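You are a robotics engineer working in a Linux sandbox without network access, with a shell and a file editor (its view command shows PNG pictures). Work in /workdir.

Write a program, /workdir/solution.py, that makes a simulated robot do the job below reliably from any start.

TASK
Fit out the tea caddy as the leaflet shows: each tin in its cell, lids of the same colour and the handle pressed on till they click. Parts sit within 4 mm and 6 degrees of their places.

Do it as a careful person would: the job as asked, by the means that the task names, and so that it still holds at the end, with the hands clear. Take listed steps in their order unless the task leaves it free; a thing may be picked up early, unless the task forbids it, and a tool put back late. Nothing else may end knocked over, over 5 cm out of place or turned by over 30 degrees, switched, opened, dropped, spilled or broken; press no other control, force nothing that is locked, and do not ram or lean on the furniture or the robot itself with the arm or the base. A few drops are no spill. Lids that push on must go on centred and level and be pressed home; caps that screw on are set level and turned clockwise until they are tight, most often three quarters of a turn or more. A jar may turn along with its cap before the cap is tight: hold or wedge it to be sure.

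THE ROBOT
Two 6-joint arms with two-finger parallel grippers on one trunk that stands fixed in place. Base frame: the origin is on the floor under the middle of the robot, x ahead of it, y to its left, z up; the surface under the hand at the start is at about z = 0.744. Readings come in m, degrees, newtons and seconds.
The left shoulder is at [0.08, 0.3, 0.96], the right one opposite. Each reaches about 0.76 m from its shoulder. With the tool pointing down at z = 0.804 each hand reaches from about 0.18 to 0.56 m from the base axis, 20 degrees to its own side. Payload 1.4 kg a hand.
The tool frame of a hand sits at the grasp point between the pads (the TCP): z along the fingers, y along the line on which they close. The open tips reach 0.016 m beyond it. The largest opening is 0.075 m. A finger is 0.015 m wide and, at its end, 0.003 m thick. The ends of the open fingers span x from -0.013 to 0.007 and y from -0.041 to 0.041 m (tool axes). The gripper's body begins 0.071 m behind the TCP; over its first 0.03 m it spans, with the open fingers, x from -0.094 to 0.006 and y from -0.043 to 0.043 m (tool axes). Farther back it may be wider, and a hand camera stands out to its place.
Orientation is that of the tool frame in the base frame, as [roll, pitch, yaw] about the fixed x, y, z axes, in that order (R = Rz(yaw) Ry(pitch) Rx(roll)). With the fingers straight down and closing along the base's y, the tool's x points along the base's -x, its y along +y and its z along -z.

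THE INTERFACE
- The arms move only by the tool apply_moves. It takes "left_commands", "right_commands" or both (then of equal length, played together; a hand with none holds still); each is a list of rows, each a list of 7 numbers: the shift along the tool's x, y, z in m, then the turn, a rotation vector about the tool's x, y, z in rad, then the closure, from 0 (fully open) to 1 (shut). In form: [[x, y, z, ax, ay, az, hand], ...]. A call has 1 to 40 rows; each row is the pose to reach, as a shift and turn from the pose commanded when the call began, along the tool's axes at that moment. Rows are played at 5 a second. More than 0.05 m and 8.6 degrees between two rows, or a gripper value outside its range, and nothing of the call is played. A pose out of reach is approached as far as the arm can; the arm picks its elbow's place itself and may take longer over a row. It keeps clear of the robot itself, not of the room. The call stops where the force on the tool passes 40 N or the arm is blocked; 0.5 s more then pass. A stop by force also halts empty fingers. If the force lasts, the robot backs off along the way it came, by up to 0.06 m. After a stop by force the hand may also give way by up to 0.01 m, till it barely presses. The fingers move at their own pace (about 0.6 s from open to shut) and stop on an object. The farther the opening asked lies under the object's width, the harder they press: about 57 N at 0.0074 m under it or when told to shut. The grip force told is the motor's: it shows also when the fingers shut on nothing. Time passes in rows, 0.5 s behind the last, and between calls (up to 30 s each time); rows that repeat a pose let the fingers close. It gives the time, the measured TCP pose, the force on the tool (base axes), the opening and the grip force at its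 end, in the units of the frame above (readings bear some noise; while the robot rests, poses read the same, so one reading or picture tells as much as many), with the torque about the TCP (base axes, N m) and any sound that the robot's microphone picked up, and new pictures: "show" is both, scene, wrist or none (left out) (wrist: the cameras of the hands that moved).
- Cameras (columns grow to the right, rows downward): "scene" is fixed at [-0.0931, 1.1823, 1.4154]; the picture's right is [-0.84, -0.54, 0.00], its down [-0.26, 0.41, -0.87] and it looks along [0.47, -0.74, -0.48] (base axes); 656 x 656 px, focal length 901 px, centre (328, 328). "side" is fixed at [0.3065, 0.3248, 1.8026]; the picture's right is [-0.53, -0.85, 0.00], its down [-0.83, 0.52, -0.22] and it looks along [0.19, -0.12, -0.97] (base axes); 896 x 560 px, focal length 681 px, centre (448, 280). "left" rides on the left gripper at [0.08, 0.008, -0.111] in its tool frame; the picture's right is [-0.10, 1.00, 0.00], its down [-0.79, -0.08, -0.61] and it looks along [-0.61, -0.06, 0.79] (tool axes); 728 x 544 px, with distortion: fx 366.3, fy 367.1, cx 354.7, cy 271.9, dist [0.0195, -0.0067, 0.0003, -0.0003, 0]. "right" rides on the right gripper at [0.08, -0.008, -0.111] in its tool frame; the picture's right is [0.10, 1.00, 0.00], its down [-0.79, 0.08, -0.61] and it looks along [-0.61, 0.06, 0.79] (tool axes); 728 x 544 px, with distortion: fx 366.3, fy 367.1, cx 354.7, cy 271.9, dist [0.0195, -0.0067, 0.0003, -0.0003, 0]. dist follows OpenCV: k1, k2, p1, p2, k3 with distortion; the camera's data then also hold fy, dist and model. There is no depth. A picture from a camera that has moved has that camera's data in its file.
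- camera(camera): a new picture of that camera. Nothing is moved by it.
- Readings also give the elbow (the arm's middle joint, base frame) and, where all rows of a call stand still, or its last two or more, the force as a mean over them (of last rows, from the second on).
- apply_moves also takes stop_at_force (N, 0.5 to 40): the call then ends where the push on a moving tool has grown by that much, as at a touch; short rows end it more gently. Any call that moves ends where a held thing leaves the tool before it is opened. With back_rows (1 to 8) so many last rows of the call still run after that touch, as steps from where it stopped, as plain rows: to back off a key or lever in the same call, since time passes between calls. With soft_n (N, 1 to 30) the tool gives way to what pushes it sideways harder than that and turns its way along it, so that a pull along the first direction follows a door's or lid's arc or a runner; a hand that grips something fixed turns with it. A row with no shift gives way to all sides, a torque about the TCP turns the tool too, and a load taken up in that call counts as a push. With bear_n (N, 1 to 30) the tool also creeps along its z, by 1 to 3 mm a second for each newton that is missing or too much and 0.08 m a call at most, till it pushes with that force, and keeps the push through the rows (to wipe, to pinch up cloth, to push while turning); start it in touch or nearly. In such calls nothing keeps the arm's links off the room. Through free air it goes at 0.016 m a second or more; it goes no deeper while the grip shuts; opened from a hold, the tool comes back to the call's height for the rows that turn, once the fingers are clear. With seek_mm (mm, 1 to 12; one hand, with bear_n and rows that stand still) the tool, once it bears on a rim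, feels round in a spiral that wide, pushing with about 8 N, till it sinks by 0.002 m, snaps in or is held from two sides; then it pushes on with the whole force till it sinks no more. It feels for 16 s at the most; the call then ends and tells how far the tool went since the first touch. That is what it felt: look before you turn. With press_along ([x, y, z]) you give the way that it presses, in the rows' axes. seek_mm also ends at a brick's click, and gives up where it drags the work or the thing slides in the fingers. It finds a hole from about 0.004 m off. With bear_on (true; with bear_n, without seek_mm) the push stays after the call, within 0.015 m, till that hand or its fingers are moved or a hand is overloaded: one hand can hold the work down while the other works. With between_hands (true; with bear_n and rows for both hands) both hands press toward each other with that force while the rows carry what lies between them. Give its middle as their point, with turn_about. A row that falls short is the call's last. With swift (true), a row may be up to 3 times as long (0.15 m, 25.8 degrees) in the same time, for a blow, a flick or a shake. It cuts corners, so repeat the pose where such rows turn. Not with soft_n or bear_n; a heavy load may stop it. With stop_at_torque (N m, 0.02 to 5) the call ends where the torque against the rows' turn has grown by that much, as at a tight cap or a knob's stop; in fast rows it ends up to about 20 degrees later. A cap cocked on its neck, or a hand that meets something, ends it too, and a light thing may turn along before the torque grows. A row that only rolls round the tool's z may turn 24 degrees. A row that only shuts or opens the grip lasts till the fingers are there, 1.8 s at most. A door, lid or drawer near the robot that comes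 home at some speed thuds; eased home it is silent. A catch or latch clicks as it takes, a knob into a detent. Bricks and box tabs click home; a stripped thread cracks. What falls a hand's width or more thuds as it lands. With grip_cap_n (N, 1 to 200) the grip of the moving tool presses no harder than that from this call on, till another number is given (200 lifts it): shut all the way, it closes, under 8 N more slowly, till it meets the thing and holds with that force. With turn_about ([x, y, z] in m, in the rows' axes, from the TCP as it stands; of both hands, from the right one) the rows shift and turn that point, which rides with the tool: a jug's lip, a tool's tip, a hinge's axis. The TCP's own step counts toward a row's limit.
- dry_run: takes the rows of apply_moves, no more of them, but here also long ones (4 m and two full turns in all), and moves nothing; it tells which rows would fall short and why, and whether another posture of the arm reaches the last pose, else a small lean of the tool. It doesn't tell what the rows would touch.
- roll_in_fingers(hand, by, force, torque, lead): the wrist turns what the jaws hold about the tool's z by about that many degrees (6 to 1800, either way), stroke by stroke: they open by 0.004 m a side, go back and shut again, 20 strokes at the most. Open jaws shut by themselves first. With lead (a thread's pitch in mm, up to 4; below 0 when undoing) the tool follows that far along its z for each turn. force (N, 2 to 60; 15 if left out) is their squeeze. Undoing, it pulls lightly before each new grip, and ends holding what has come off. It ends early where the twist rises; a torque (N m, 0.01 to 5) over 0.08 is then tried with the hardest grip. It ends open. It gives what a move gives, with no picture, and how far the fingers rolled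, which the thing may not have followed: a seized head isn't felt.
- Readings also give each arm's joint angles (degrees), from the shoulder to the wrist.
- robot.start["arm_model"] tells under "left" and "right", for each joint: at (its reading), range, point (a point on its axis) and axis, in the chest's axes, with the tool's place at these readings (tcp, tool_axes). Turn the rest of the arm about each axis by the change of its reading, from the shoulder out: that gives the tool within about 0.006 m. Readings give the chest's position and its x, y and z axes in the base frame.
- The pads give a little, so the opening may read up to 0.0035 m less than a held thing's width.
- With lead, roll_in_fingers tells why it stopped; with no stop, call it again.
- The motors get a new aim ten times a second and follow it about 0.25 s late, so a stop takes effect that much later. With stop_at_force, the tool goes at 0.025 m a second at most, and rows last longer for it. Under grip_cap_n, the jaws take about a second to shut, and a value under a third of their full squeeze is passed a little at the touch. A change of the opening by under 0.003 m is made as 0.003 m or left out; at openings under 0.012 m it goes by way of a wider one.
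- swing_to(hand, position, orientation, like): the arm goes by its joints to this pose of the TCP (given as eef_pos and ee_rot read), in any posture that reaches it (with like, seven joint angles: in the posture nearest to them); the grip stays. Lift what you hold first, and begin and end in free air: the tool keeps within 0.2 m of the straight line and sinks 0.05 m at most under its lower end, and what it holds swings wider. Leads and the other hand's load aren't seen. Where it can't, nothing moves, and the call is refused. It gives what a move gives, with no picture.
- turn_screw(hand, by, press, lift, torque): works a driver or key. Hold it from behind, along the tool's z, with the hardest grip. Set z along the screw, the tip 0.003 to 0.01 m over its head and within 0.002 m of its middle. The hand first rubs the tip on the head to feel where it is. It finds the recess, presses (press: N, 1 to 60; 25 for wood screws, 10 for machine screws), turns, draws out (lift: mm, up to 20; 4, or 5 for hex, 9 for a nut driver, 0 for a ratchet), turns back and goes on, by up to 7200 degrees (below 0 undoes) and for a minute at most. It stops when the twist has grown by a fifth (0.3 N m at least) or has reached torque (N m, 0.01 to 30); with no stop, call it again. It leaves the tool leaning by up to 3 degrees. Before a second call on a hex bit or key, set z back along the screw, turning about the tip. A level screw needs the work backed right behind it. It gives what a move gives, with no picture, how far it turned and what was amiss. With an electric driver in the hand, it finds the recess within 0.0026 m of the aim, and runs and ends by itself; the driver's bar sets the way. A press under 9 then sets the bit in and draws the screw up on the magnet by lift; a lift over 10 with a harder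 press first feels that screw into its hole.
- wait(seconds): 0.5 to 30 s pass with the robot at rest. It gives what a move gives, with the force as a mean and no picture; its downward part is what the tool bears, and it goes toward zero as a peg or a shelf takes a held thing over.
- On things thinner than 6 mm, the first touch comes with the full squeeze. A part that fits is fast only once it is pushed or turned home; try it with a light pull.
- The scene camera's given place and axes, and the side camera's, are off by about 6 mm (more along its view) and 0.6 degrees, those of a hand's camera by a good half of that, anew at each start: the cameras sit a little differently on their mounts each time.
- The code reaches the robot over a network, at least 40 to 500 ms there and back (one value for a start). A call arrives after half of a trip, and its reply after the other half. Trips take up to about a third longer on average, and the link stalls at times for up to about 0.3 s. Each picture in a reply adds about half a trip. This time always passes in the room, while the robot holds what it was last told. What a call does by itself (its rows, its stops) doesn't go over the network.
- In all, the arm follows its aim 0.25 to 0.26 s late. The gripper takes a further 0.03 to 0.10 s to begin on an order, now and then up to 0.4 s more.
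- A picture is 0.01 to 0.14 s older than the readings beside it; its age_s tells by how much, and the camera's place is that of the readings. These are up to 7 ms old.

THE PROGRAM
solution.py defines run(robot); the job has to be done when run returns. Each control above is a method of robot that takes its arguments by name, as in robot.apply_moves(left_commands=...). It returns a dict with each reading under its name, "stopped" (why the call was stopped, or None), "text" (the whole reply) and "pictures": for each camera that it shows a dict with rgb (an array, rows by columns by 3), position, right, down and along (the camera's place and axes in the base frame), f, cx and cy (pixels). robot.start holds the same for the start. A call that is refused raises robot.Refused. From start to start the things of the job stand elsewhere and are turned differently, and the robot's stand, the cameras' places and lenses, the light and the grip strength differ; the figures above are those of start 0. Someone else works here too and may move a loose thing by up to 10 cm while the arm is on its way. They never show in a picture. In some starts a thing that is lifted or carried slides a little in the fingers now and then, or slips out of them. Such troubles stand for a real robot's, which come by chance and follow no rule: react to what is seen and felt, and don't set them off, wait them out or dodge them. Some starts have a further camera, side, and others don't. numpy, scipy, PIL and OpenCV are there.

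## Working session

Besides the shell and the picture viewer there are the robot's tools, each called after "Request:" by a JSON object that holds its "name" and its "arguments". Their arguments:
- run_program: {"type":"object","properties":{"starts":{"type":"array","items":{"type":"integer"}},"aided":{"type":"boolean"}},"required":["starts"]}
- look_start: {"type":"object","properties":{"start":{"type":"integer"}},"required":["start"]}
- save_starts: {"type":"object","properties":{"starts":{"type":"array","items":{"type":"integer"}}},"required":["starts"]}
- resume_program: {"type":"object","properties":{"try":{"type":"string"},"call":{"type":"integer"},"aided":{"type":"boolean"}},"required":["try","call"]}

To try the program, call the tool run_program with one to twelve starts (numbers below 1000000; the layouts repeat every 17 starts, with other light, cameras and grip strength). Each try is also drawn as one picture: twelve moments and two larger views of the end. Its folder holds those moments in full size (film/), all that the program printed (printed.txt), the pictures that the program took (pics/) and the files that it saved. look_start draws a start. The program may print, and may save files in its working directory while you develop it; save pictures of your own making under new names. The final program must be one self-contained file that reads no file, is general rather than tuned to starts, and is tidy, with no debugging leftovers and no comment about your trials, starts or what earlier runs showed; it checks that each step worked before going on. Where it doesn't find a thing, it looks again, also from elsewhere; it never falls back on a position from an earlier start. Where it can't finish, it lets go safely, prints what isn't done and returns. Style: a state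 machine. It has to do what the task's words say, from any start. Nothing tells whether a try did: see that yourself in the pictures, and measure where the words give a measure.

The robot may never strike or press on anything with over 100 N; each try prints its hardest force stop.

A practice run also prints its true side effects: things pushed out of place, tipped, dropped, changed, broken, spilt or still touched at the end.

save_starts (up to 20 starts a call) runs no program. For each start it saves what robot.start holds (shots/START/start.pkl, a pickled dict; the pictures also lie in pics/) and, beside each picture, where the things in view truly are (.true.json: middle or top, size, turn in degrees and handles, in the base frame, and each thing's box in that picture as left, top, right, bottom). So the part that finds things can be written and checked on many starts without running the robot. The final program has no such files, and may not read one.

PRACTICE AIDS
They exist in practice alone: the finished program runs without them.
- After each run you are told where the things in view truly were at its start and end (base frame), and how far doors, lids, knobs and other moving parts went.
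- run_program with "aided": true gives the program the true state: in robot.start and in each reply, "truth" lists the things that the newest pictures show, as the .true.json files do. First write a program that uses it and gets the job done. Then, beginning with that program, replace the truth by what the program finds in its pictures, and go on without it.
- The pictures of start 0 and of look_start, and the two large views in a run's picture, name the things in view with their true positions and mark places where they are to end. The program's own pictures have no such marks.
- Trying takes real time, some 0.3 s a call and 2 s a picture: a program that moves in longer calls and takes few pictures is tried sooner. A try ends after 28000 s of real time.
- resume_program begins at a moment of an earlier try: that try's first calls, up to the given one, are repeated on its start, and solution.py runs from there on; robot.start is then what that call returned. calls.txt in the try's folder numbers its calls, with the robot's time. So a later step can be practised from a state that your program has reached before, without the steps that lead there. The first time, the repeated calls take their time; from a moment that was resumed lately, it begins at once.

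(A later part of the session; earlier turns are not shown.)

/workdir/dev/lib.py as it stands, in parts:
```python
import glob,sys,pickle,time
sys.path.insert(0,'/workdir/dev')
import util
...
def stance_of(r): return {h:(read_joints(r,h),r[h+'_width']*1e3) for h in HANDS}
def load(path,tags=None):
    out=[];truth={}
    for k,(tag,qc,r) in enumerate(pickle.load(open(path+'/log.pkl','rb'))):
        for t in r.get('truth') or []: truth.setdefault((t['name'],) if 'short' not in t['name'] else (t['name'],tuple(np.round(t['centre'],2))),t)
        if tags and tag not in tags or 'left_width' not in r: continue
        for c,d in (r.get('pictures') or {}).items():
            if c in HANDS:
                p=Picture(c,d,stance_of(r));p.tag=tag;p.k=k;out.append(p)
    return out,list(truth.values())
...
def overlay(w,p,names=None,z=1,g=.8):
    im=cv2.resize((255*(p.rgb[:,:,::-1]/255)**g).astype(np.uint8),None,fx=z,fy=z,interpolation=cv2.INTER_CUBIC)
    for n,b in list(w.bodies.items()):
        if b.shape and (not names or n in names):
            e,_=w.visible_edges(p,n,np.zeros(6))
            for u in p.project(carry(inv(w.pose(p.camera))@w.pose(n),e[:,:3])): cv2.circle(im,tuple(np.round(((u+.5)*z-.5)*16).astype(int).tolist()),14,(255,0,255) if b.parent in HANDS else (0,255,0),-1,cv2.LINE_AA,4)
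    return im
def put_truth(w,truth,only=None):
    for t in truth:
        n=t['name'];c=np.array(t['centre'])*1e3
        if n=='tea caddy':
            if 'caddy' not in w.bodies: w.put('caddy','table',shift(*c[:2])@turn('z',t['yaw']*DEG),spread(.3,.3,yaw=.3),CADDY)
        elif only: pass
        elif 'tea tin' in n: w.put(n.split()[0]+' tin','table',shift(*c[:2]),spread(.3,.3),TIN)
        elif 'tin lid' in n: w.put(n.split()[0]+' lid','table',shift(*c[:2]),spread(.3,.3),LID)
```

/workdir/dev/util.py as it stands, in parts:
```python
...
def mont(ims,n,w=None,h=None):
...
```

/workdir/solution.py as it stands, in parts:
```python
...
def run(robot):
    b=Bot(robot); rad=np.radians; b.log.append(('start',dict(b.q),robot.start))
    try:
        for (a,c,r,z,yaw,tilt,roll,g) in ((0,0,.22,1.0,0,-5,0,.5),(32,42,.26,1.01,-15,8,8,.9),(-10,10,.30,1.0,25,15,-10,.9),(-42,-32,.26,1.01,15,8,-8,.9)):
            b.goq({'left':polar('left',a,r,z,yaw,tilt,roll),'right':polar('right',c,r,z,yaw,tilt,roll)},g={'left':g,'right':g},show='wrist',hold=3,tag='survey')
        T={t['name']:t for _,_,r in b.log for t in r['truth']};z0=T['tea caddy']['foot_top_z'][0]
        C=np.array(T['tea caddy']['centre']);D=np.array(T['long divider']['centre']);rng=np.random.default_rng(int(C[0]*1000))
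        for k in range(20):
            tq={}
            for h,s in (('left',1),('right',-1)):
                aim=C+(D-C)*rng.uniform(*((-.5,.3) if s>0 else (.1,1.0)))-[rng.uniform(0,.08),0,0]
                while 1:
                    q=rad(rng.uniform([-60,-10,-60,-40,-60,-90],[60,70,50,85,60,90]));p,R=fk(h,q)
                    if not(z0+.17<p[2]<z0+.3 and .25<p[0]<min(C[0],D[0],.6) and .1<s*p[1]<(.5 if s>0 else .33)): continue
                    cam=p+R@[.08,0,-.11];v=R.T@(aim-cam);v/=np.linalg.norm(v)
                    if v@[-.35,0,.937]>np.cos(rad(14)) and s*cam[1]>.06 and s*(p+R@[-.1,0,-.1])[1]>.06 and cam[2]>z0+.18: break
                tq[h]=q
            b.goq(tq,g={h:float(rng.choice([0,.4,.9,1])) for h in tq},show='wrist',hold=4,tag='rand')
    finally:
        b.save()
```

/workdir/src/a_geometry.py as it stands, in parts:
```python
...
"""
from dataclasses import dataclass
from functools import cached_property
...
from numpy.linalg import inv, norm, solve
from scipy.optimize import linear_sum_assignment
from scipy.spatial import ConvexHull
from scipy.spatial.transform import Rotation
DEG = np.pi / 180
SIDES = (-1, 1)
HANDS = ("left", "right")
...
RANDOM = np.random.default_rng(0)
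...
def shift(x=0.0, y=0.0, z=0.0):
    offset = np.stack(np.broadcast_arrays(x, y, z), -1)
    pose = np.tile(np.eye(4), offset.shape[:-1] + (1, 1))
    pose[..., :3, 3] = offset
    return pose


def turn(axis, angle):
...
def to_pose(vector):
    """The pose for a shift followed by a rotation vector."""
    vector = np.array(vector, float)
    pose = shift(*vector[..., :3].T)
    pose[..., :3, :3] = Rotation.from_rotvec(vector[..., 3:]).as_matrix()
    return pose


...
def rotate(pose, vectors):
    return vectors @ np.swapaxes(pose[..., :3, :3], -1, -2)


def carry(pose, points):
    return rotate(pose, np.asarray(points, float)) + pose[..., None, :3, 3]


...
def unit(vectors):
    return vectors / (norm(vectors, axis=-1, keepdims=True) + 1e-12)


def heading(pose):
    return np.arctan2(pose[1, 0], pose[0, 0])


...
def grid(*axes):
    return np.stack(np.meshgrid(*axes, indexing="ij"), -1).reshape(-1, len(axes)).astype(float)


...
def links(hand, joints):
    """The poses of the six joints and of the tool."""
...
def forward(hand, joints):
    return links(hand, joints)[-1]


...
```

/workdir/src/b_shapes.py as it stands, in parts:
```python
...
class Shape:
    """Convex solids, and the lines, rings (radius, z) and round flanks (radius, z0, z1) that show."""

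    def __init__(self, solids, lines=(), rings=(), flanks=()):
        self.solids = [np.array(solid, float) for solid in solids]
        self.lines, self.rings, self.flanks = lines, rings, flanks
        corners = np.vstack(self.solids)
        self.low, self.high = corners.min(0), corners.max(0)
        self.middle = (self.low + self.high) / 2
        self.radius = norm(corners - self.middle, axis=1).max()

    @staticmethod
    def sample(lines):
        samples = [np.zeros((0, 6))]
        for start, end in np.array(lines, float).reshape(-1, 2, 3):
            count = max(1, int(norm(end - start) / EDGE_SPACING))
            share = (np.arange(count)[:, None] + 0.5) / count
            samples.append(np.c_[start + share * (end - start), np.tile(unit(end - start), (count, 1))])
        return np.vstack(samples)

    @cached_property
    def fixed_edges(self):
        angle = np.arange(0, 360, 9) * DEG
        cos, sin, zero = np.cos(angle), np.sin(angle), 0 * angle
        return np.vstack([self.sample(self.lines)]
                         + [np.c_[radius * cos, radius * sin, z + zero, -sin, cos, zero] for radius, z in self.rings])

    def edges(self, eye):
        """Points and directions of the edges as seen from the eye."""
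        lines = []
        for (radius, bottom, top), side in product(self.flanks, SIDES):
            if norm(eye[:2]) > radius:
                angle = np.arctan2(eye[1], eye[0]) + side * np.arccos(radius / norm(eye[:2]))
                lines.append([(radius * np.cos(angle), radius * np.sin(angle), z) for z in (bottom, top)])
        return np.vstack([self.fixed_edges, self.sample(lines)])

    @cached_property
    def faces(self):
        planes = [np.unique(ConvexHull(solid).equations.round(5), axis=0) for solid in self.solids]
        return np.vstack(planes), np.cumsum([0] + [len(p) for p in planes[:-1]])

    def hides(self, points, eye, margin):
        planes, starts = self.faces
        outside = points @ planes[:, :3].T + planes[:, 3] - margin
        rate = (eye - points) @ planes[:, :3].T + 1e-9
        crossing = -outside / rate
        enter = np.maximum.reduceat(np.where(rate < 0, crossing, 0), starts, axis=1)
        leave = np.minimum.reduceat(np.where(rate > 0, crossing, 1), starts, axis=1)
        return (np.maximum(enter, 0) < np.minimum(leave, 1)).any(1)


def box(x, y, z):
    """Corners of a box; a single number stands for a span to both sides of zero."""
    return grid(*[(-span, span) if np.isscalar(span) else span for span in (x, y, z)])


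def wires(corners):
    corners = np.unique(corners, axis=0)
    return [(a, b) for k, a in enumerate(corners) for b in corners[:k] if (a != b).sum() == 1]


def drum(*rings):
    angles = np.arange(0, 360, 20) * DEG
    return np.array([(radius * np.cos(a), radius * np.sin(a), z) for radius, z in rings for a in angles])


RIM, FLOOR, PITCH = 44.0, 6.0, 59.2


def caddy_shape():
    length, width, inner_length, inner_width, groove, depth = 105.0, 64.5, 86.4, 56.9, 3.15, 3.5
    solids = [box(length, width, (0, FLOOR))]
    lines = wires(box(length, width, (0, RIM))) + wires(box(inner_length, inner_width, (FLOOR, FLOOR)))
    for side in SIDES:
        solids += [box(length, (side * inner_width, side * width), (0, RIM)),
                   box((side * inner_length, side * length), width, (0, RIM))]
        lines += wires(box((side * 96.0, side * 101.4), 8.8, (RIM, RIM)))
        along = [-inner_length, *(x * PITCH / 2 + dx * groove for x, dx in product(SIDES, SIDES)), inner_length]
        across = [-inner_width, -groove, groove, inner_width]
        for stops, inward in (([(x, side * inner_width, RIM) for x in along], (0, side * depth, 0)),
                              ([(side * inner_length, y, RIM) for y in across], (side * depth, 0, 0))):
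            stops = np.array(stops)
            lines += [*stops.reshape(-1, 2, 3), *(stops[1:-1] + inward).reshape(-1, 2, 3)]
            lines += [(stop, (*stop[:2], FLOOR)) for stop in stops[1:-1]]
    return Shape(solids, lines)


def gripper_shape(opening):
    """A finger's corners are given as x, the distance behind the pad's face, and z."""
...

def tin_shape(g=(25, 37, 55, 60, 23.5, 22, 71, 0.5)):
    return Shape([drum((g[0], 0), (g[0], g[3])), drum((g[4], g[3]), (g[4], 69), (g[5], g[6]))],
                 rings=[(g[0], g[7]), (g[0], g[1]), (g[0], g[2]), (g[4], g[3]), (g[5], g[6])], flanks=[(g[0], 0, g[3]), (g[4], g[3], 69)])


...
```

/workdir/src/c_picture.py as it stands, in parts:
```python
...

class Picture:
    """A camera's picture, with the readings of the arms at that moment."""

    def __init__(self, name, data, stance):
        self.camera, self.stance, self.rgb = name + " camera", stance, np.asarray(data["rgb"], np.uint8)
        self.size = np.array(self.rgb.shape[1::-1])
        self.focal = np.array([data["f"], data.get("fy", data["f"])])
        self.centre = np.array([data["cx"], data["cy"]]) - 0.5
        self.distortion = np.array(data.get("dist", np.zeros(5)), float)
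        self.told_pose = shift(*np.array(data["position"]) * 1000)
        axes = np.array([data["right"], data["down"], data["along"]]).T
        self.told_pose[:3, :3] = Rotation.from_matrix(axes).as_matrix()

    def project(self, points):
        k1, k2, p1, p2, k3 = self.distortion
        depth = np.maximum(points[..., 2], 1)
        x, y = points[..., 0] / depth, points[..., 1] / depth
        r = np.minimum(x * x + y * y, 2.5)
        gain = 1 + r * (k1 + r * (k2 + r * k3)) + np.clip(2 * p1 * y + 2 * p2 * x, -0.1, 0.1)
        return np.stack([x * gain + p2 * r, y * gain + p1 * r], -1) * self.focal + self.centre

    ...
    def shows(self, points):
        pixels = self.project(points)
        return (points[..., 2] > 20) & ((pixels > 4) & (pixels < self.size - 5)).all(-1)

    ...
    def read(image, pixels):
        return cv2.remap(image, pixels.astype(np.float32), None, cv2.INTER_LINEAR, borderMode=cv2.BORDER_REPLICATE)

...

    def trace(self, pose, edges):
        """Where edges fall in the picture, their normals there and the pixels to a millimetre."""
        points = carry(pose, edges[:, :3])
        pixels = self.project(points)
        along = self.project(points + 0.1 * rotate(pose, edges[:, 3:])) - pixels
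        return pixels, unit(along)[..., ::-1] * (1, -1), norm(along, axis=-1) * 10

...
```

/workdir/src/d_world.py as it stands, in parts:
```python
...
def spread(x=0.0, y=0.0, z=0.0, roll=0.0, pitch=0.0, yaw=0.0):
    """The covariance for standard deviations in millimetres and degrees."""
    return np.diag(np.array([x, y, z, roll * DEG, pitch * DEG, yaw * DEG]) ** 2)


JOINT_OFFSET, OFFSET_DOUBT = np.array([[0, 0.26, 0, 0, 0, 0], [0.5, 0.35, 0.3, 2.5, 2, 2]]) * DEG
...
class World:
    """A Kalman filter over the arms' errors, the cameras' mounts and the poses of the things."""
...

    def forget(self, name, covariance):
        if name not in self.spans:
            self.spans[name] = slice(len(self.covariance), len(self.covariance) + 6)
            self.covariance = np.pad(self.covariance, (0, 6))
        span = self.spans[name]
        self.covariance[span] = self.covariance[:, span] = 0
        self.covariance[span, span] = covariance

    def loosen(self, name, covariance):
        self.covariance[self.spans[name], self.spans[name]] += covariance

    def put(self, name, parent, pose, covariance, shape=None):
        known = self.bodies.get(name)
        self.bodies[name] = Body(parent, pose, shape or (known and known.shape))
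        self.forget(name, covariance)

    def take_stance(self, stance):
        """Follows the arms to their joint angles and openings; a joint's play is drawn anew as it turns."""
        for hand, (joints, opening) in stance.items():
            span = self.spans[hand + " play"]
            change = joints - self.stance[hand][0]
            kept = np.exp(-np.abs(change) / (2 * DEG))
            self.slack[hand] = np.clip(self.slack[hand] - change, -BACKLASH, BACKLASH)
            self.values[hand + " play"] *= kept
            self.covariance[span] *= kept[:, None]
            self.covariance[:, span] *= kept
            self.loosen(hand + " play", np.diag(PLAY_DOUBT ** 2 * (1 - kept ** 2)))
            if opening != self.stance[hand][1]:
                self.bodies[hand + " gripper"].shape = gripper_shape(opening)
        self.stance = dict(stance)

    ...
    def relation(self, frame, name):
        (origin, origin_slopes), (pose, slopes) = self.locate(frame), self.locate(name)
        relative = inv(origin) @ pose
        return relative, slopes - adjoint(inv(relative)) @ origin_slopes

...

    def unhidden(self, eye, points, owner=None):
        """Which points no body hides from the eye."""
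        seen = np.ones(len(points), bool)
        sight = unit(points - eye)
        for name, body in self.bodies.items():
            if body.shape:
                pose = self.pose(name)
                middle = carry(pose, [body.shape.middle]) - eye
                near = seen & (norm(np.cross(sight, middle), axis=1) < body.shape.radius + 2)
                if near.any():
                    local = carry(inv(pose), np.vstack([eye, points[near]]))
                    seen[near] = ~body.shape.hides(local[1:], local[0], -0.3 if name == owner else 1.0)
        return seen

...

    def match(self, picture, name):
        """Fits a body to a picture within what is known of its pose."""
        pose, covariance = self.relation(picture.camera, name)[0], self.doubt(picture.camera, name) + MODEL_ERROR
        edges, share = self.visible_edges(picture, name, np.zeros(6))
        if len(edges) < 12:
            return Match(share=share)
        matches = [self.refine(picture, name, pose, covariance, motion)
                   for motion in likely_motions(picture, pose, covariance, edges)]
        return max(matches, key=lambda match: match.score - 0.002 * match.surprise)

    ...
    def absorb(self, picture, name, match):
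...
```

View /workdir/v/b.png

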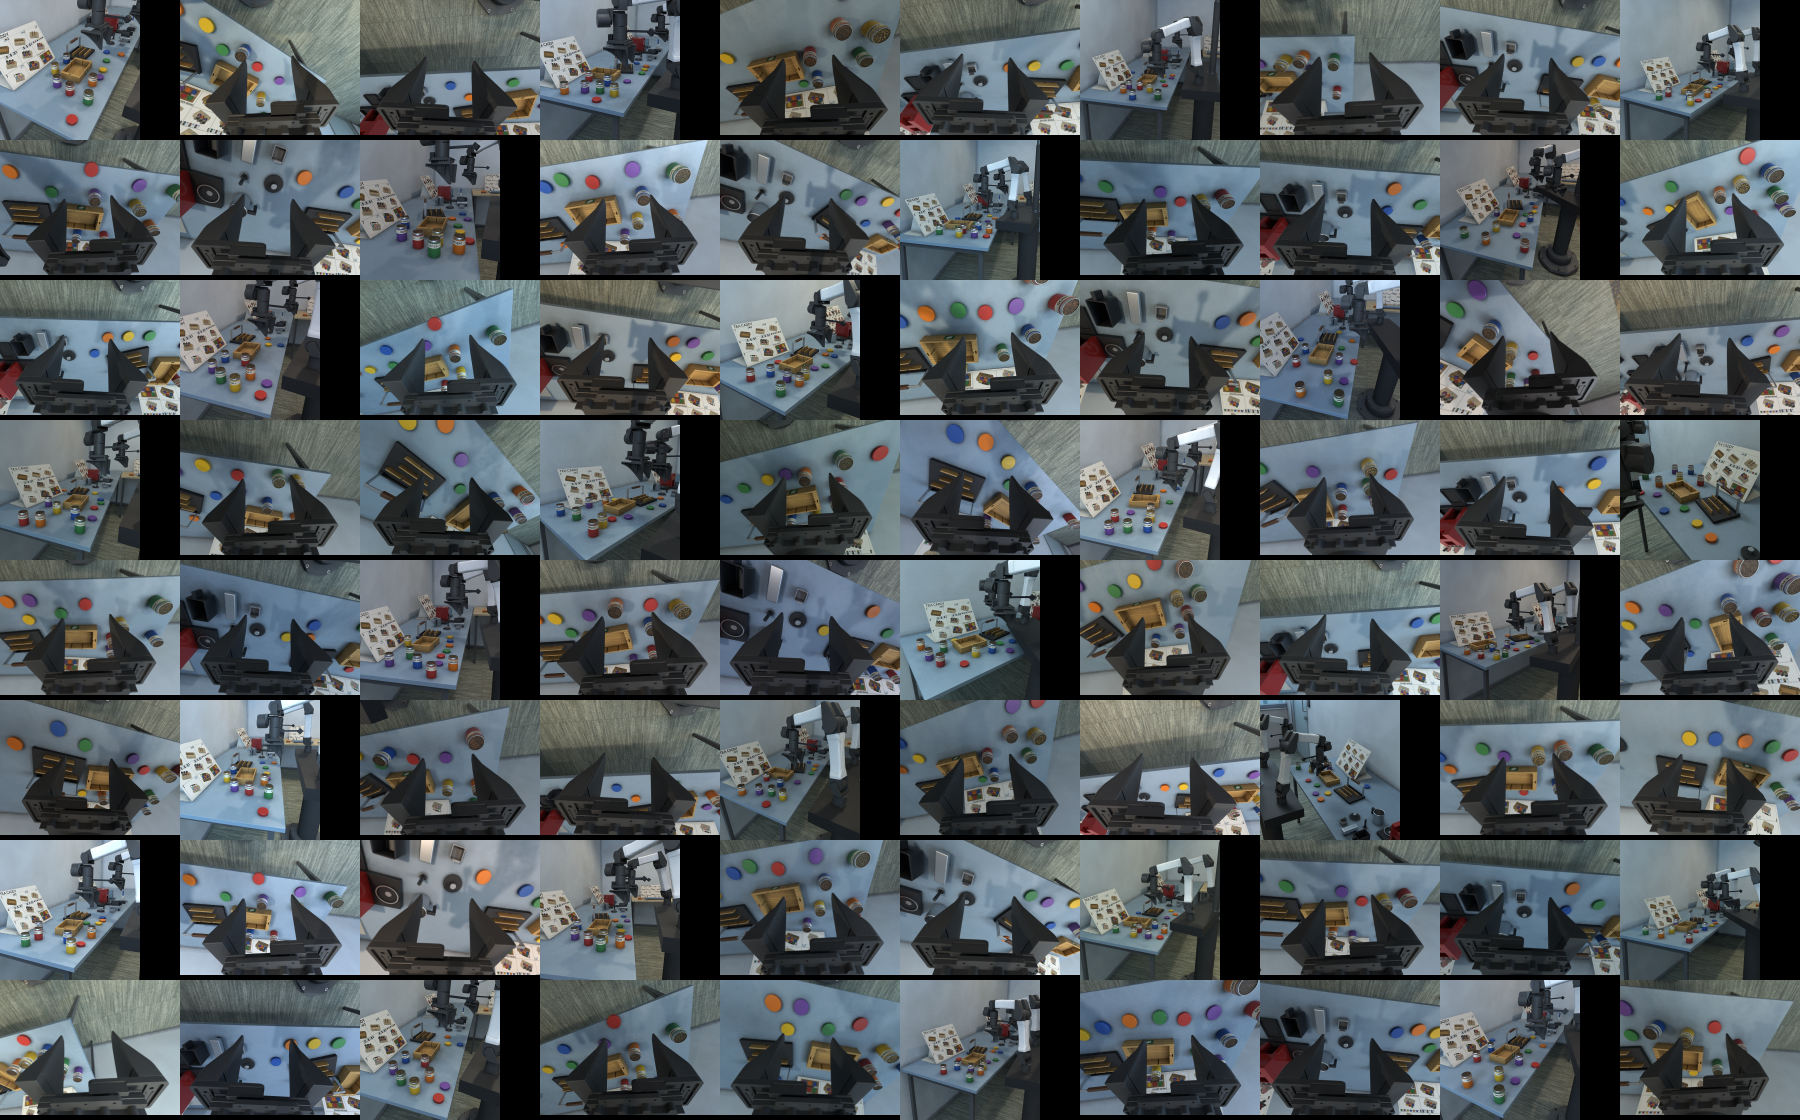

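```bash
cd /workdir && export OMP_NUM_THREADS=1 && python - <<'E'
s=open('src/b_shapes.py').read()
s=s.replace('''    """Convex solids, and the lines, rings (radius, z) and round flanks (radius, z0, z1) that show."""

    def __init__(self, solids, lines=(), rings=(), flanks=()):
        self.solids = [np.array(solid, float) for solid in solids]
        self.lines, self.rings, self.flanks = lines, rings, flanks
''','''    """Convex solids and what shows of them: lines, rings (radius, z), flanks (radius, z0, z1), spots of paint."""

    def __init__(self, solids, lines=(), rings=(), flanks=(), paint=None):
        self.solids = [np.array(solid, float) for solid in solids]
        self.lines, self.rings, self.flanks, self.paint = lines, rings, flanks, paint or {}
''')
s=s.replace('''    def hides(self, points''','''    def distance(self, points):
        planes, starts = self.faces
        return np.maximum.reduceat(points @ planes[:, :3].T + planes[:, 3], starts, axis=-1).min(-1)

    def hides(self, points''')
s=s.replace('''RIM, FLOOR, PITCH = 44.0, 6.0, 59.2
''','''RIM, FLOOR, PITCH = 44.0, 6.0, 59.2
RACK_TOP, RACK_FLOOR = 17.8, 5.0
DIVIDER_HEIGHT, TIN_HEIGHT, LID_HEIGHT, GRIP_HEIGHT = 38.0, 71.1, 14.0, 101.2
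''')
s=s.replace('''    return Shape(solids, lines)


def gripper''','''    return Shape(solids, lines, paint={"wood": grid(range(-96, 97, 32), range(-60, 61, 30), [RIM])})


def rack_shape():
    plate = box(108.1, (-95.9, 56.2), (0, RACK_TOP))
    paint = {"wood": grid(range(-54, 55, 18), (-80, -40, 0), [RACK_FLOOR + DIVIDER_HEIGHT]),
             "dark": np.vstack([grid((-100, -80, 80, 100), range(-88, -20, 20), [RACK_TOP]),
                                grid(range(-60, 61, 30), [-90], [RACK_TOP])])}
    return Shape([plate], wires(plate) + wires(box(102, (31.3, 49.2), (RACK_TOP, RACK_TOP))), paint=paint)


def divider_shape(length, notches, web):
    """A board with notches at the given places; the web is the span of height that they leave."""
    stops = [-length, *(x + side * 3.1 for x, side in product(notches, SIDES)), length]
    spans = [web if k % 2 else (0, DIVIDER_HEIGHT) for k in range(len(stops) - 1)]
    lower, upper = ([(x, span[k]) for *ends, span in zip(stops, stops[1:], spans) for x in ends] for k in (0, 1))
    outline = [corner for corner in lower + upper[::-1] if (lower + upper).count(corner) == 1]
    lines = [((x0, y, z0), (x1, y, z1))
             for (x0, z0), (x1, z1) in zip(outline, outline[1:] + outline[:1]) for y in (-2.5, 2.5)]
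    return Shape([box(ends, 2.5, span) for *ends, span in zip(stops, stops[1:], spans)],
                 lines + [((x, -2.5, z), (x, 2.5, z)) for x, z in outline],
                 paint={"wood": grid(np.linspace(4 - length, length - 4, 6), (-2.5, 2.5), (4, 19, 34))})


def handle_shape():
    legs = [box((side * 96.7, side * 100.7), 8, (0, GRIP_HEIGHT + 2)) for side in SIDES]
    bar, grip = (box(x, y, (GRIP_HEIGHT - z, GRIP_HEIGHT + z)) for x, y, z in ((100.7, 8, 2), (49.3, 8.9, 6.4)))
    return Shape([*legs, bar, grip], [line for solid in (*legs, bar, grip) for line in wires(solid)],
                 paint={"brown": np.vstack([grid(range(-44, 45, 11), (-8.9, 8.9), [GRIP_HEIGHT]),
                                            grid(range(-44, 45, 11), [0], [GRIP_HEIGHT + 6.4])])})


def tin_shape(colour):
    body = drum((25.2, 0), (25.2, 60.5), (23.6, 61.6))
    neck = drum((23.6, 61.6), (23.6, 68), (22, TIN_HEIGHT))
    return Shape([body, neck], rings=[(25.2, 1), (25.2, 40.3), (25.2, 58.6), (23.6, 61.6), (21.75, TIN_HEIGHT)],
                 flanks=[(25.2, 1, 58)], paint={colour: drum((25.2, 6), (25.2, 20), (25.2, 34))})


def lid_shape(colour):
    return Shape([drum((25.7, 0), (25.7, 12.7), (24.3, LID_HEIGHT))], rings=[(25.7, -0.3), (25.7, 12.7)],
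                 flanks=[(25.7, 0, 12)], paint={colour: drum((22, LID_HEIGHT), (12, LID_HEIGHT))})


def gripper''')
s=s[:s.index('def tin_shape(g=')]+'''ARM_SPHERES = ((1, (0, 0, 130), 50), (2, (0, 0, 0), 55), (2, (55, 0, 45), 50), (2, (120, 0, 55), 42),
               (2, (185, 0, 60), 42), (3, (0, 0, 0), 48), (3, (74, 0, 0), 42), (3, (74, 0, 68), 40),
               (6, (-44, 0, -110), 40), (6, (30, 0, -122), 22), (6, (88, 0, -120), 25))
HAND_SPHERES = ((6, (0, 0, -5), 42), *((6, (x, y, -60), 42) for x in (-20, -70) for y in (-30, 30)))


def spheres(hand, joints, table):
    """Centres and radii of spheres that are given by link, place and radius."""
    poses = links(hand, joints)
    return (np.concatenate([carry(poses[link], [place]) for link, place, _ in table], -2),
            np.array([radius for *_, radius in table]))


# ---------------------------------------------------------------- the parts, as the leaflet shows them

CELLS = dict(zip(("green", "red", "yellow", "blue", "orange", "purple"),
                 grid((PITCH / 2, -PITCH / 2), (-PITCH, 0, PITCH))[:, ::-1]))
DIVIDERS = ("long divider", "first short divider", "second short divider")
TINS = tuple(colour + " tin" for colour in CELLS)
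LIDS = tuple(colour + " lid" for colour in CELLS)
RACKED = dict(zip((*DIVIDERS, "handle"), (0, -40, -80, 40)))
SHAPES = {"caddy": caddy_shape(), "rack": rack_shape(),
          **{colour + " lid": lid_shape(colour) for colour in CELLS},
          **{colour + " tin": tin_shape(colour) for colour in CELLS},
          DIVIDERS[0]: divider_shape(89.0, (-PITCH / 2, PITCH / 2), (0, 18.2)),
          **{name: divider_shape(59.4, (0,), (19.9, DIVIDER_HEIGHT)) for name in DIVIDERS[1:]},
          "handle": handle_shape()}
LABEL = grid(range(-12, 13, 3), [-66], range(13, 32, 3))
'''
open('src/b_shapes.py','w').write(s)

s=open('src/c_picture.py').read()
s=s.replace('''class Picture:''','''COLOURS = {"red": ((-20, 11), (0.3, 1)), "orange": ((13, 31), (0.45, 1)), "yellow": ((39, 65), (0.4, 1)),
           "green": ((100, 175), (0.25, 1)), "blue": ((212, 234), (0.45, 1)), "purple": ((242, 305), (0.24, 1)),
           "wood": ((26, 48), (0.3, 0.8)), "brown": ((0, 30), (0.2, 0.75))}


class Picture:''')
s=s.replace('''    def trace(self''','''    @cached_property
    def hsv(self):
        return cv2.cvtColor(np.sqrt(self.light), cv2.COLOR_RGB2HSV)

    def has_colour(self, colour, pixels):
        """COLOURS gives the spans of hue and saturation."""
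        column, row = np.clip(np.round(pixels), 0, self.size - 1).astype(int).T
        hue, saturation, value = self.hsv[row, column].T
        if colour == "dark":
            return (saturation < 0.35) & (value < 0.65 * np.percentile(self.hsv[::8, ::8, 2], 80))
        (first, last), (least, most) = COLOURS[colour]
        return ((hue - first) % 360 <= last - first) & (saturation >= least) & (saturation <= most) & (value > 0.1)

    def trace(self''')
open('src/c_picture.py','w').write(s)

s=open('src/d_world.py').read()
a=s.index('    def unhidden');b=s.index('    def match(')
s=s[:a]+'''    def in_sight(self, picture, points, ignoring=None):
        """Which points lie in the picture with no body or arm before them."""
        camera = self.pose(picture.camera)
        eye, seen = camera[:3, 3], picture.shows(carry(inv(camera), points))
        sight, distance = unit(points - eye), norm(points - eye, axis=1, keepdims=True)
        for hand in HANDS:
            if self.bodies[picture.camera].parent != hand:
                centres, radii = spheres(hand, self.stance[hand][0], ARM_SPHERES)
                nearest = eye + np.clip(sight @ (centres - eye).T, 0, distance)[..., None] * sight[:, None]
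                seen &= (norm(nearest - centres, axis=2) > radii).all(1)
        for name, body in self.bodies.items():
            if body.shape and name != ignoring and seen.any():
                pose = self.pose(name)
                middle = carry(pose, [body.shape.middle])[0] - eye
                near = seen & (middle @ middle - (sight @ middle) ** 2 < (body.shape.radius + 2) ** 2)
                if near.any():
                    local = carry(inv(pose), np.vstack([eye, points[near]]))
                    seen[near] = ~body.shape.hides(local[1:], local[0], 1.0 if "gripper" in name else 0.3)
        return seen

    def visible_edges(self, picture, name, motion):
        """The edges in sight if the body had moved so, and their share of those that face the camera."""
        shape, pose = self.bodies[name].shape, self.pose(name) @ to_pose(motion)
        eye = (inv(pose) @ self.pose(picture.camera))[:3, 3]
        edges = shape.edges(eye)
        edges = edges[~shape.hides(edges[:, :3], eye, -0.3)]
        seen = self.in_sight(picture, carry(pose, edges[:, :3]), name)
        return edges[seen], seen.sum() / max(len(seen), 1)

'''+s[b:]
s=s.replace('''    def take_stance''','''    def attach(self, name, parent):
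        """Lets a body ride with another one from now on."""
        pose, slopes = self.relation(parent, name)
        change = np.eye(len(self.covariance))
        change[self.spans[name]] = slopes
        self.covariance = change @ self.covariance @ change.T
        self.bodies[name].parent, self.bodies[name].pose = parent, pose

    def take_stance''')
open('src/d_world.py','w').write(s)
E
cat > src/e_lookout.py <<'E'


# ---------------------------------------------------------------- finding things

MOUNT_DOUBT, FIXED_CAMERA_DOUBT = spread(2.5, 2.5, 3, 0.35, 0.35, 0.35), spread(6, 6, 10, 0.6, 0.6, 0.6)
TABLE_HEIGHT, TABLE_DOUBT = 742.0, spread(z=8)
SLOT_PLAY = spread(0.7, 0.4, 0.1, 1.2, 0.05, 0.3)
ON_TABLE = ("caddy", "rack", *LIDS, *TINS)


def painted(picture, shape, poses, seen=None):
    """For poses before the camera: how well the paint spots have their colour, and the surroundings don't."""
    inside, outside, eyes = [], [], inv(poses)[:, None, :3, 3]
    for colour, spots in shape.paint.items():
        all_spots, all_eyes = (part.reshape(-1, 3) for part in np.broadcast_arrays(spots, eyes))
        facing = ~shape.hides(all_spots, all_eyes, -0.3).reshape(len(poses), -1) & (seen(spots) if seen else True)
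        hits = picture.has_colour(colour, picture.project(carry(poses, spots))) & facing
        inside.append((hits.sum(1) + 0.7) / (facing.sum(1) + 1))
        around = spots + 25 * unit((spots - shape.middle) * (1, 1, 0))
        outside.append(picture.has_colour(colour, picture.project(carry(poses, around))).mean(1))
    return np.mean(inside, 0), np.mean(outside, 0)


class Lookout:
    """Keeps the world in step with the pictures, and finds the things that are new or have moved."""

    def __init__(self, world):
        self.world = world
        self.sightings = dict.fromkeys(SHAPES, 0)
        self.label_votes = 0.0
        world.put("table", None, shift(z=TABLE_HEIGHT), TABLE_DOUBT)

    def study(self, picture):
        """Takes in a picture and returns the things seen in it."""
        world = self.world
        self.calibrate(picture)
        seen, missed = self.confirm(picture, [name for name in SHAPES if name in world.bodies])
        if len(missed) > max(2, len(seen)) and picture.hand:
            world.loosen(picture.hand + " offset", np.diag((0.4 * OFFSET_DOUBT) ** 2))
        more, missed = self.confirm(picture, missed)
        seen += more
        for name in missed:
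            self.sightings[name] = 0
        for name in ON_TABLE:
            if not self.sightings[name] and (name not in world.bodies or world.bodies[name].parent == "table"):
                seen += [name] * self.search(picture, name)
        if "caddy" in seen:
            self.read_label(picture)
        return seen

    def calibrate(self, picture):
        world, hand = self.world, picture.hand
        if picture.camera not in world.bodies:
            if hand:
                mount = inv(forward(hand, world.stance[hand][0])) @ picture.told_pose
                world.put(picture.camera, hand, mount, MOUNT_DOUBT)
            else:
                world.put(picture.camera, None, picture.told_pose, FIXED_CAMERA_DOUBT)
        if hand:
            match = world.match(picture, hand + " gripper")
            if match.score > 0.65 and match.surprise < 30:
                world.absorb(picture, hand + " gripper", match)

    def paint(self, picture, name, match):
        pose = self.world.pose(picture.camera) @ match.pose
        return painted(picture, SHAPES[name], match.pose[None],
                       lambda spots: self.world.in_sight(picture, carry(pose, spots), name))[0][0]

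    def confirm(self, picture, names):
        """Sorts out the things seen where expected, and those missing although their place is in plain view."""
        seen, missed = [], []
        for name in names:
            match = self.world.match(picture, name)
            fits = match.score > 0.45 and match.surprise < 30 and self.paint(picture, name, match) > 0.4
            if fits and match.score > 0.6 and match.share > 0.3:
                self.world.absorb(picture, name, match)
                self.sightings[name] += 1
                seen.append(name)
            elif not fits and match.share > 0.6:
                missed.append(name)
        return seen, missed

    def candidates(self, picture, name):
        """Poses on the table at which the picture has the thing's colours."""
        shape, camera = SHAPES[name], self.world.relation("table", picture.camera)[0]
        colour, spots = next(iter(shape.paint.items()))
        pixels = grid(*(range(0, size, 3) for size in picture.size))
        pixels = pixels[picture.has_colour(colour, pixels)]
        if len(pixels) < 8:
            return []
        rays = rotate(camera, picture.rays(RANDOM.permutation(pixels)[:400]))
        rays = rays[rays[:, 2] < -0.1]
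        places = camera[:3, 3] + rays * (spots[:, 2].mean() - camera[2, 3]) / rays[:, 2:]
        turning = 0 if shape.rings else 1 / shape.radius
        places[:, 2] = RANDOM.uniform(-np.pi, np.pi, len(places)) * shape.radius
        for width in shape.radius * np.array([0.3, 0.15, 0.08, 0.04, 0]):
            if not len(places):
                return []
            poses = shift(*places[:, :2].T) @ turn("z", places[:, 2] * turning)
            inside, outside = painted(picture, shape, inv(camera) @ poses)
            scores, kept = inside - 0.7 * outside, []
            while len(kept) < 4 and scores.max() > (0.15 if width else 0.4):
                kept.append(scores.argmax())
                scores[norm((places - places[kept[-1]]) * (1, 1, turning > 0), axis=1) < shape.radius] = 0
            places = np.repeat(places[kept], 50, 0)
            places += width * RANDOM.normal(size=places.shape) * (np.arange(len(places)) % 50 > 0)[:, None]
        return poses[kept]

    def search(self, picture, name):
        world, shape, found = self.world, SHAPES[name], []
        yaw = 0 if shape.rings else 1
        for pose in self.candidates(picture, name):
            trial = world.copy()
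            self.place(trial, name, pose, spread(5, 5, yaw=4 * yaw))
            match = trial.match(picture, name)
            if match.score > 0.62 and match.share > 0.6 and self.paint(picture, name, match) > 0.6:
                found.append((match.score, pose, match))
        if found:
            _, pose, match = max(found, key=lambda entry: entry[0])
            if name == "caddy":
                self.label_votes = 0.0
            self.place(world, name, pose, spread(60, 60, yaw=30 * yaw))
            world.absorb(picture, name, match)
            self.sightings[name] = 1
        return bool(found)

    @staticmethod
    def place(world, name, pose, covariance):
        world.put(name, "table", pose, covariance, SHAPES[name])
        for part, slot in RACKED.items():
            if name == "rack" and part not in world.bodies:
                world.put(part, name, shift(0, slot, RACK_FLOOR), SLOT_PLAY, SHAPES[part])

    def read_label(self, picture):
        """Votes on whether the leaf label is on the wall that is taken for the caddy's front."""
        for side in SIDES:
            spots = LABEL * (1, side, 1)
            if self.world.in_sight(picture, carry(self.world.pose("caddy"), spots)).all():
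                pixels = picture.project(carry(self.world.relation(picture.camera, "caddy")[0], spots))
                if np.linalg.svd(pixels - pixels.mean(0))[1][1] > 10:
                    self.label_votes += side * (0.6 - picture.has_colour("wood", pixels).mean())
E
python - <<'E'
s=open('/workdir/src/c_picture.py').read()
s=s.replace('''    """A camera's picture, with the readings of the arms at that moment."""

    def __init__(self, name, data, stance):
        self.camera, self.stance, self.rgb = name + " camera", stance, np.asarray(data["rgb"], np.uint8)
''','''    """A camera's picture and its lens."""

    def __init__(self, name, data):
        self.camera, self.hand = name + " camera", name if name in HANDS else None
        self.rgb = np.asarray(data["rgb"], np.uint8)
''')
open('/workdir/src/c_picture.py','w').write(s)
s=open('/workdir/src/d_world.py').read()
s=s.replace('''    def forget(self''','''    def copy(self):
        return deepcopy(self, {id(body.shape): body.shape for body in self.bodies.values()})

    def forget(self''')
open('/workdir/src/d_world.py','w').write(s)
s=open('/workdir/src/a_geometry.py').read()
s=s.replace('from dataclasses','from copy import deepcopy\nfrom dataclasses').replace('from scipy.optimize import linear_sum_assignment\n','')
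open('/workdir/src/a_geometry.py','w').write(s)
s=open('/workdir/dev/lib.py').read()
s=s.replace('''            if c in HANDS:
                p=Picture(c,d,stance_of(r));''','''            if 1:
                p=Picture(c,d);p.stance=stance_of(r);''')
open('/workdir/dev/lib.py','w').write(s)
E
cat > dev/tfind.py <<'E'
import sys; sys.path.insert(0,'/workdir/dev')
from lib import *
def tname(t):
    n=t['name'];return {'tea caddy':'caddy','long divider':'rack'}.get(n) or (n.split()[0]+(' lid' if 'lid' in n else ' tin'))
def report(w,L,truth):
    A=[];B=[];N=[];miss=[]
    for t in truth:
        n=tname(t)
        if n in ON_TABLE and n not in N:
            if L.sightings[n]: A.append(w.pose(n)[:2,3]);B.append(np.array(t['centre'][:2])*1e3);N.append(n)
            else: miss.append(n)
            if n=='caddy' and L.sightings[n]: lab=np.cos(heading(w.pose(n))-t['yaw']*DEG)*L.label_votes
    A=np.array(A)@[1,1j];B=np.array(B)@[1,1j];ok=abs(A-B)<60;a=A-A[ok].mean();b=B-B[ok].mean();r=(b*a.conj())[ok].sum();e=abs(a*r/abs(r)-b)
    return 'abs %.1f rel %.1f max %.1f %s label %.1f miss %s'%(np.median(abs(A-B)),np.median(e),e.max(),N[e.argmax()],lab if 'caddy' in N else 0,miss)
if __name__=='__main__':
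  for d in sys.argv[1:]:
    pics,truth=load('runs/'+d,('start','survey'));w=World(pics[0].stance);L=Lookout(w);t0=time.time();c=[]
    for p in pics:
        w.take_stance(p.stance);c.append(p.camera[:2]+str(len(L.study(p))))
    print(d,' '.join(c),report(w,L,truth),min(L.sightings[n] for n in ON_TABLE),'%.0fs'%(time.time()-t0))
E
python dev/tfind.py 008_start{9,18,20,22} & python dev/tfind.py 008_start{23,27,29,33}; wait
```

```text
008_start23 sc8 ri4 le5 si7 ri9 le5 ri9 le8 ri13 le7 ri9 le15 abs 2.3 rel 0.8 max 1.2 purple lid label 3.0 miss [] 1 7s
008_start27 sc10 ri10 le14 si12 ri6 le12 ri14 le9 ri13 le8 ri11 le14 abs 3.0 rel 1.1 max 1.5 orange lid label 3.6 miss [] 2 7s
008_start29 sc9 ri3 le9 si8 ri7 le12 ri17 le6 ri16 le5 ri7 le13 abs 1.0 rel 0.7 max 1.5 blue tin label 4.2 miss [] 1 8s
008_start33 sc13 ri15 le13 si10 ri12 le8 ri13 le9 ri11 le8 ri12 le16 abs 2.2 rel 1.1 max 1.7 green tin label 1.6 miss [] 4 6s
008_start9 sc13 ri5 le11 si11 ri8 le14 ri15 le9 ri14 le6 ri8 le12 abs 1.4 rel 0.9 max 2.1 green tin label 4.2 miss [] 1 7s
008_start18 sc11 ri12 le8 si14 ri14 le7 ri9 le8 ri13 le7 ri10 le13 abs 2.3 rel 0.7 max 1.5 orange tin label 1.8 miss [] 2 6s
008_start20 sc12 ri4 le7 si11 ri8 le9 ri14 le8 ri16 le7 ri10 le17 abs 2.1 rel 1.2 max 1.7 orange tin label 0.8 miss [] 4 6s
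008_start22 sc1 ri2 le8 si12 ri6 le8 ri10 le6 ri12 le5 ri3 le10 abs 2.5 rel 3.4 max 38.3 rack label 3.6 miss [] 1 9s
```

```bash
cd /workdir && export OMP_NUM_THREADS=1 && cat > /tmp/a.py <<'E'
import sys; sys.path.insert(0,'/workdir/dev')
from tfind import *
def confirm(self,picture,names):
    seen,missed=[],[]
    for n in names:
        a,b=old(self,picture,[n]);m=last[0];seen+=a;missed+=b
        if m.share>.4: SC.setdefault(n.split()[-1],[]).append((m.score,m.surprise,self.paint(picture,n,m) if m.score else 1))
        if b and len(names)<8:
            print('  miss',picture.k,picture.camera,n,'%.2f %.2f %.0f'%(m.score,m.share,m.surprise),m.score and '%.2f'%self.paint(picture,n,m))
            u=picture.project(carry(w.relation(picture.camera,n)[0],np.vstack(SHAPES[n].solids)));s=int(np.ptp(u,axis=0).max()*.7)+8;c=(u.min(0)+u.max(0))/2
            im=cv2.resize(cv2.getRectSubPix(overlay(w,picture,[n],2),(4*s,4*s),tuple(2*c)),(300,300));cv2.putText(im,n,(3,15),0,.5,(0,0,255));ims.append(im)
    return seen,missed
old=Lookout.confirm;Lookout.confirm=confirm;om=World.match;last=[0];SC={};ims=[]
def match(s,p,n): last[0]=om(s,p,n);return last[0]
World.match=match
for d in sys.argv[2:]:
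    pics,truth=load('runs/'+d,('start','survey'));w=World(pics[0].stance);L=Lookout(w)
    for p in pics: w.take_stance(p.stance);L.study(p)
    print(d,report(w,L,truth))
for k,v in SC.items(): print(k,len(v),*np.percentile(v,[2,10,50,90],axis=0).T)
cv2.imwrite(sys.argv[1],mont(ims[:24],6))
E
python /tmp/a.py v/a.png 008_start{9,22,23,29}
```

```text
  miss 0 left camera orange tin 0.80 1.00 4 0.35
  miss 0 side camera green tin 0.58 1.00 0 0.25
  miss 0 side camera red tin 0.55 1.00 0 0.15
  miss 0 side camera yellow tin 0.51 1.00 0 0.05
  miss 0 side camera blue tin 0.59 1.00 0 0.02
  miss 0 side camera purple tin 0.66 1.00 0 0.02
  miss 3 left camera orange tin 0.83 1.00 0 0.24
008_start9 abs 1.4 rel 0.9 max 2.1 green tin label 4.2 miss []
  miss 3 left camera orange tin 0.87 0.97 1 0.33
008_start22 abs 2.6 rel 1.0 max 1.9 purple tin label 3.6 miss []
  miss 0 side camera red tin 0.58 1.00 0 0.05
  miss 0 side camera yellow tin 0.58 1.00 1 0.05
  miss 0 side camera blue tin 0.64 1.00 1 0.25
  miss 0 side camera orange tin 0.66 1.00 1 0.15
  miss 0 side camera purple tin 0.69 1.00 1 0.15
  miss 1 left camera green tin 0.72 0.97 0 0.20
008_start23 abs 2.3 rel 0.8 max 1.2 purple lid label 3.0 miss []
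  miss 0 side camera blue tin 0.70 1.00 1 0.28
  miss 0 side camera orange tin 0.58 1.00 1 0.22
  miss 0 side camera purple tin 0.73 0.93 0 0.35
  miss 1 left camera orange tin 0.73 1.00 3 0.03
  miss 3 left camera yellow tin 0.84 1.00 0 0.31
008_start29 abs 1.1 rel 0.7 max 1.5 blue tin label 4.2 miss []
lid 153 [0.58 0.64 0.79 0.88] [0.02 0.05 0.38 1.25] [0.88 0.98 0.99 0.99]
caddy 33 [0.78 0.81 0.86 0.9 ] [0.54 0.73 1.76 3.58] [0.96 0.98 0.99 0.99]
tin 156 [0.55 0.59 0.78 0.86] [0.04 0.11 0.66 3.14] [0.03 0.15 0.57 0.7 ]
rack 22 [0.74 0.76 0.81 0.89] [0.22 0.45 1.22 2.52] [0.82 0.84 0.84 0.84]
divider 53 [0.66 0.71 0.83 0.88] [0.01 0.04 0.18 0.46] [0.87 0.97 0.98 0.98]
handle 17 [0.59 0.63 0.72 0.76] [0.1  0.21 0.55 2.18] [0.71 0.92 0.98 0.98]
```

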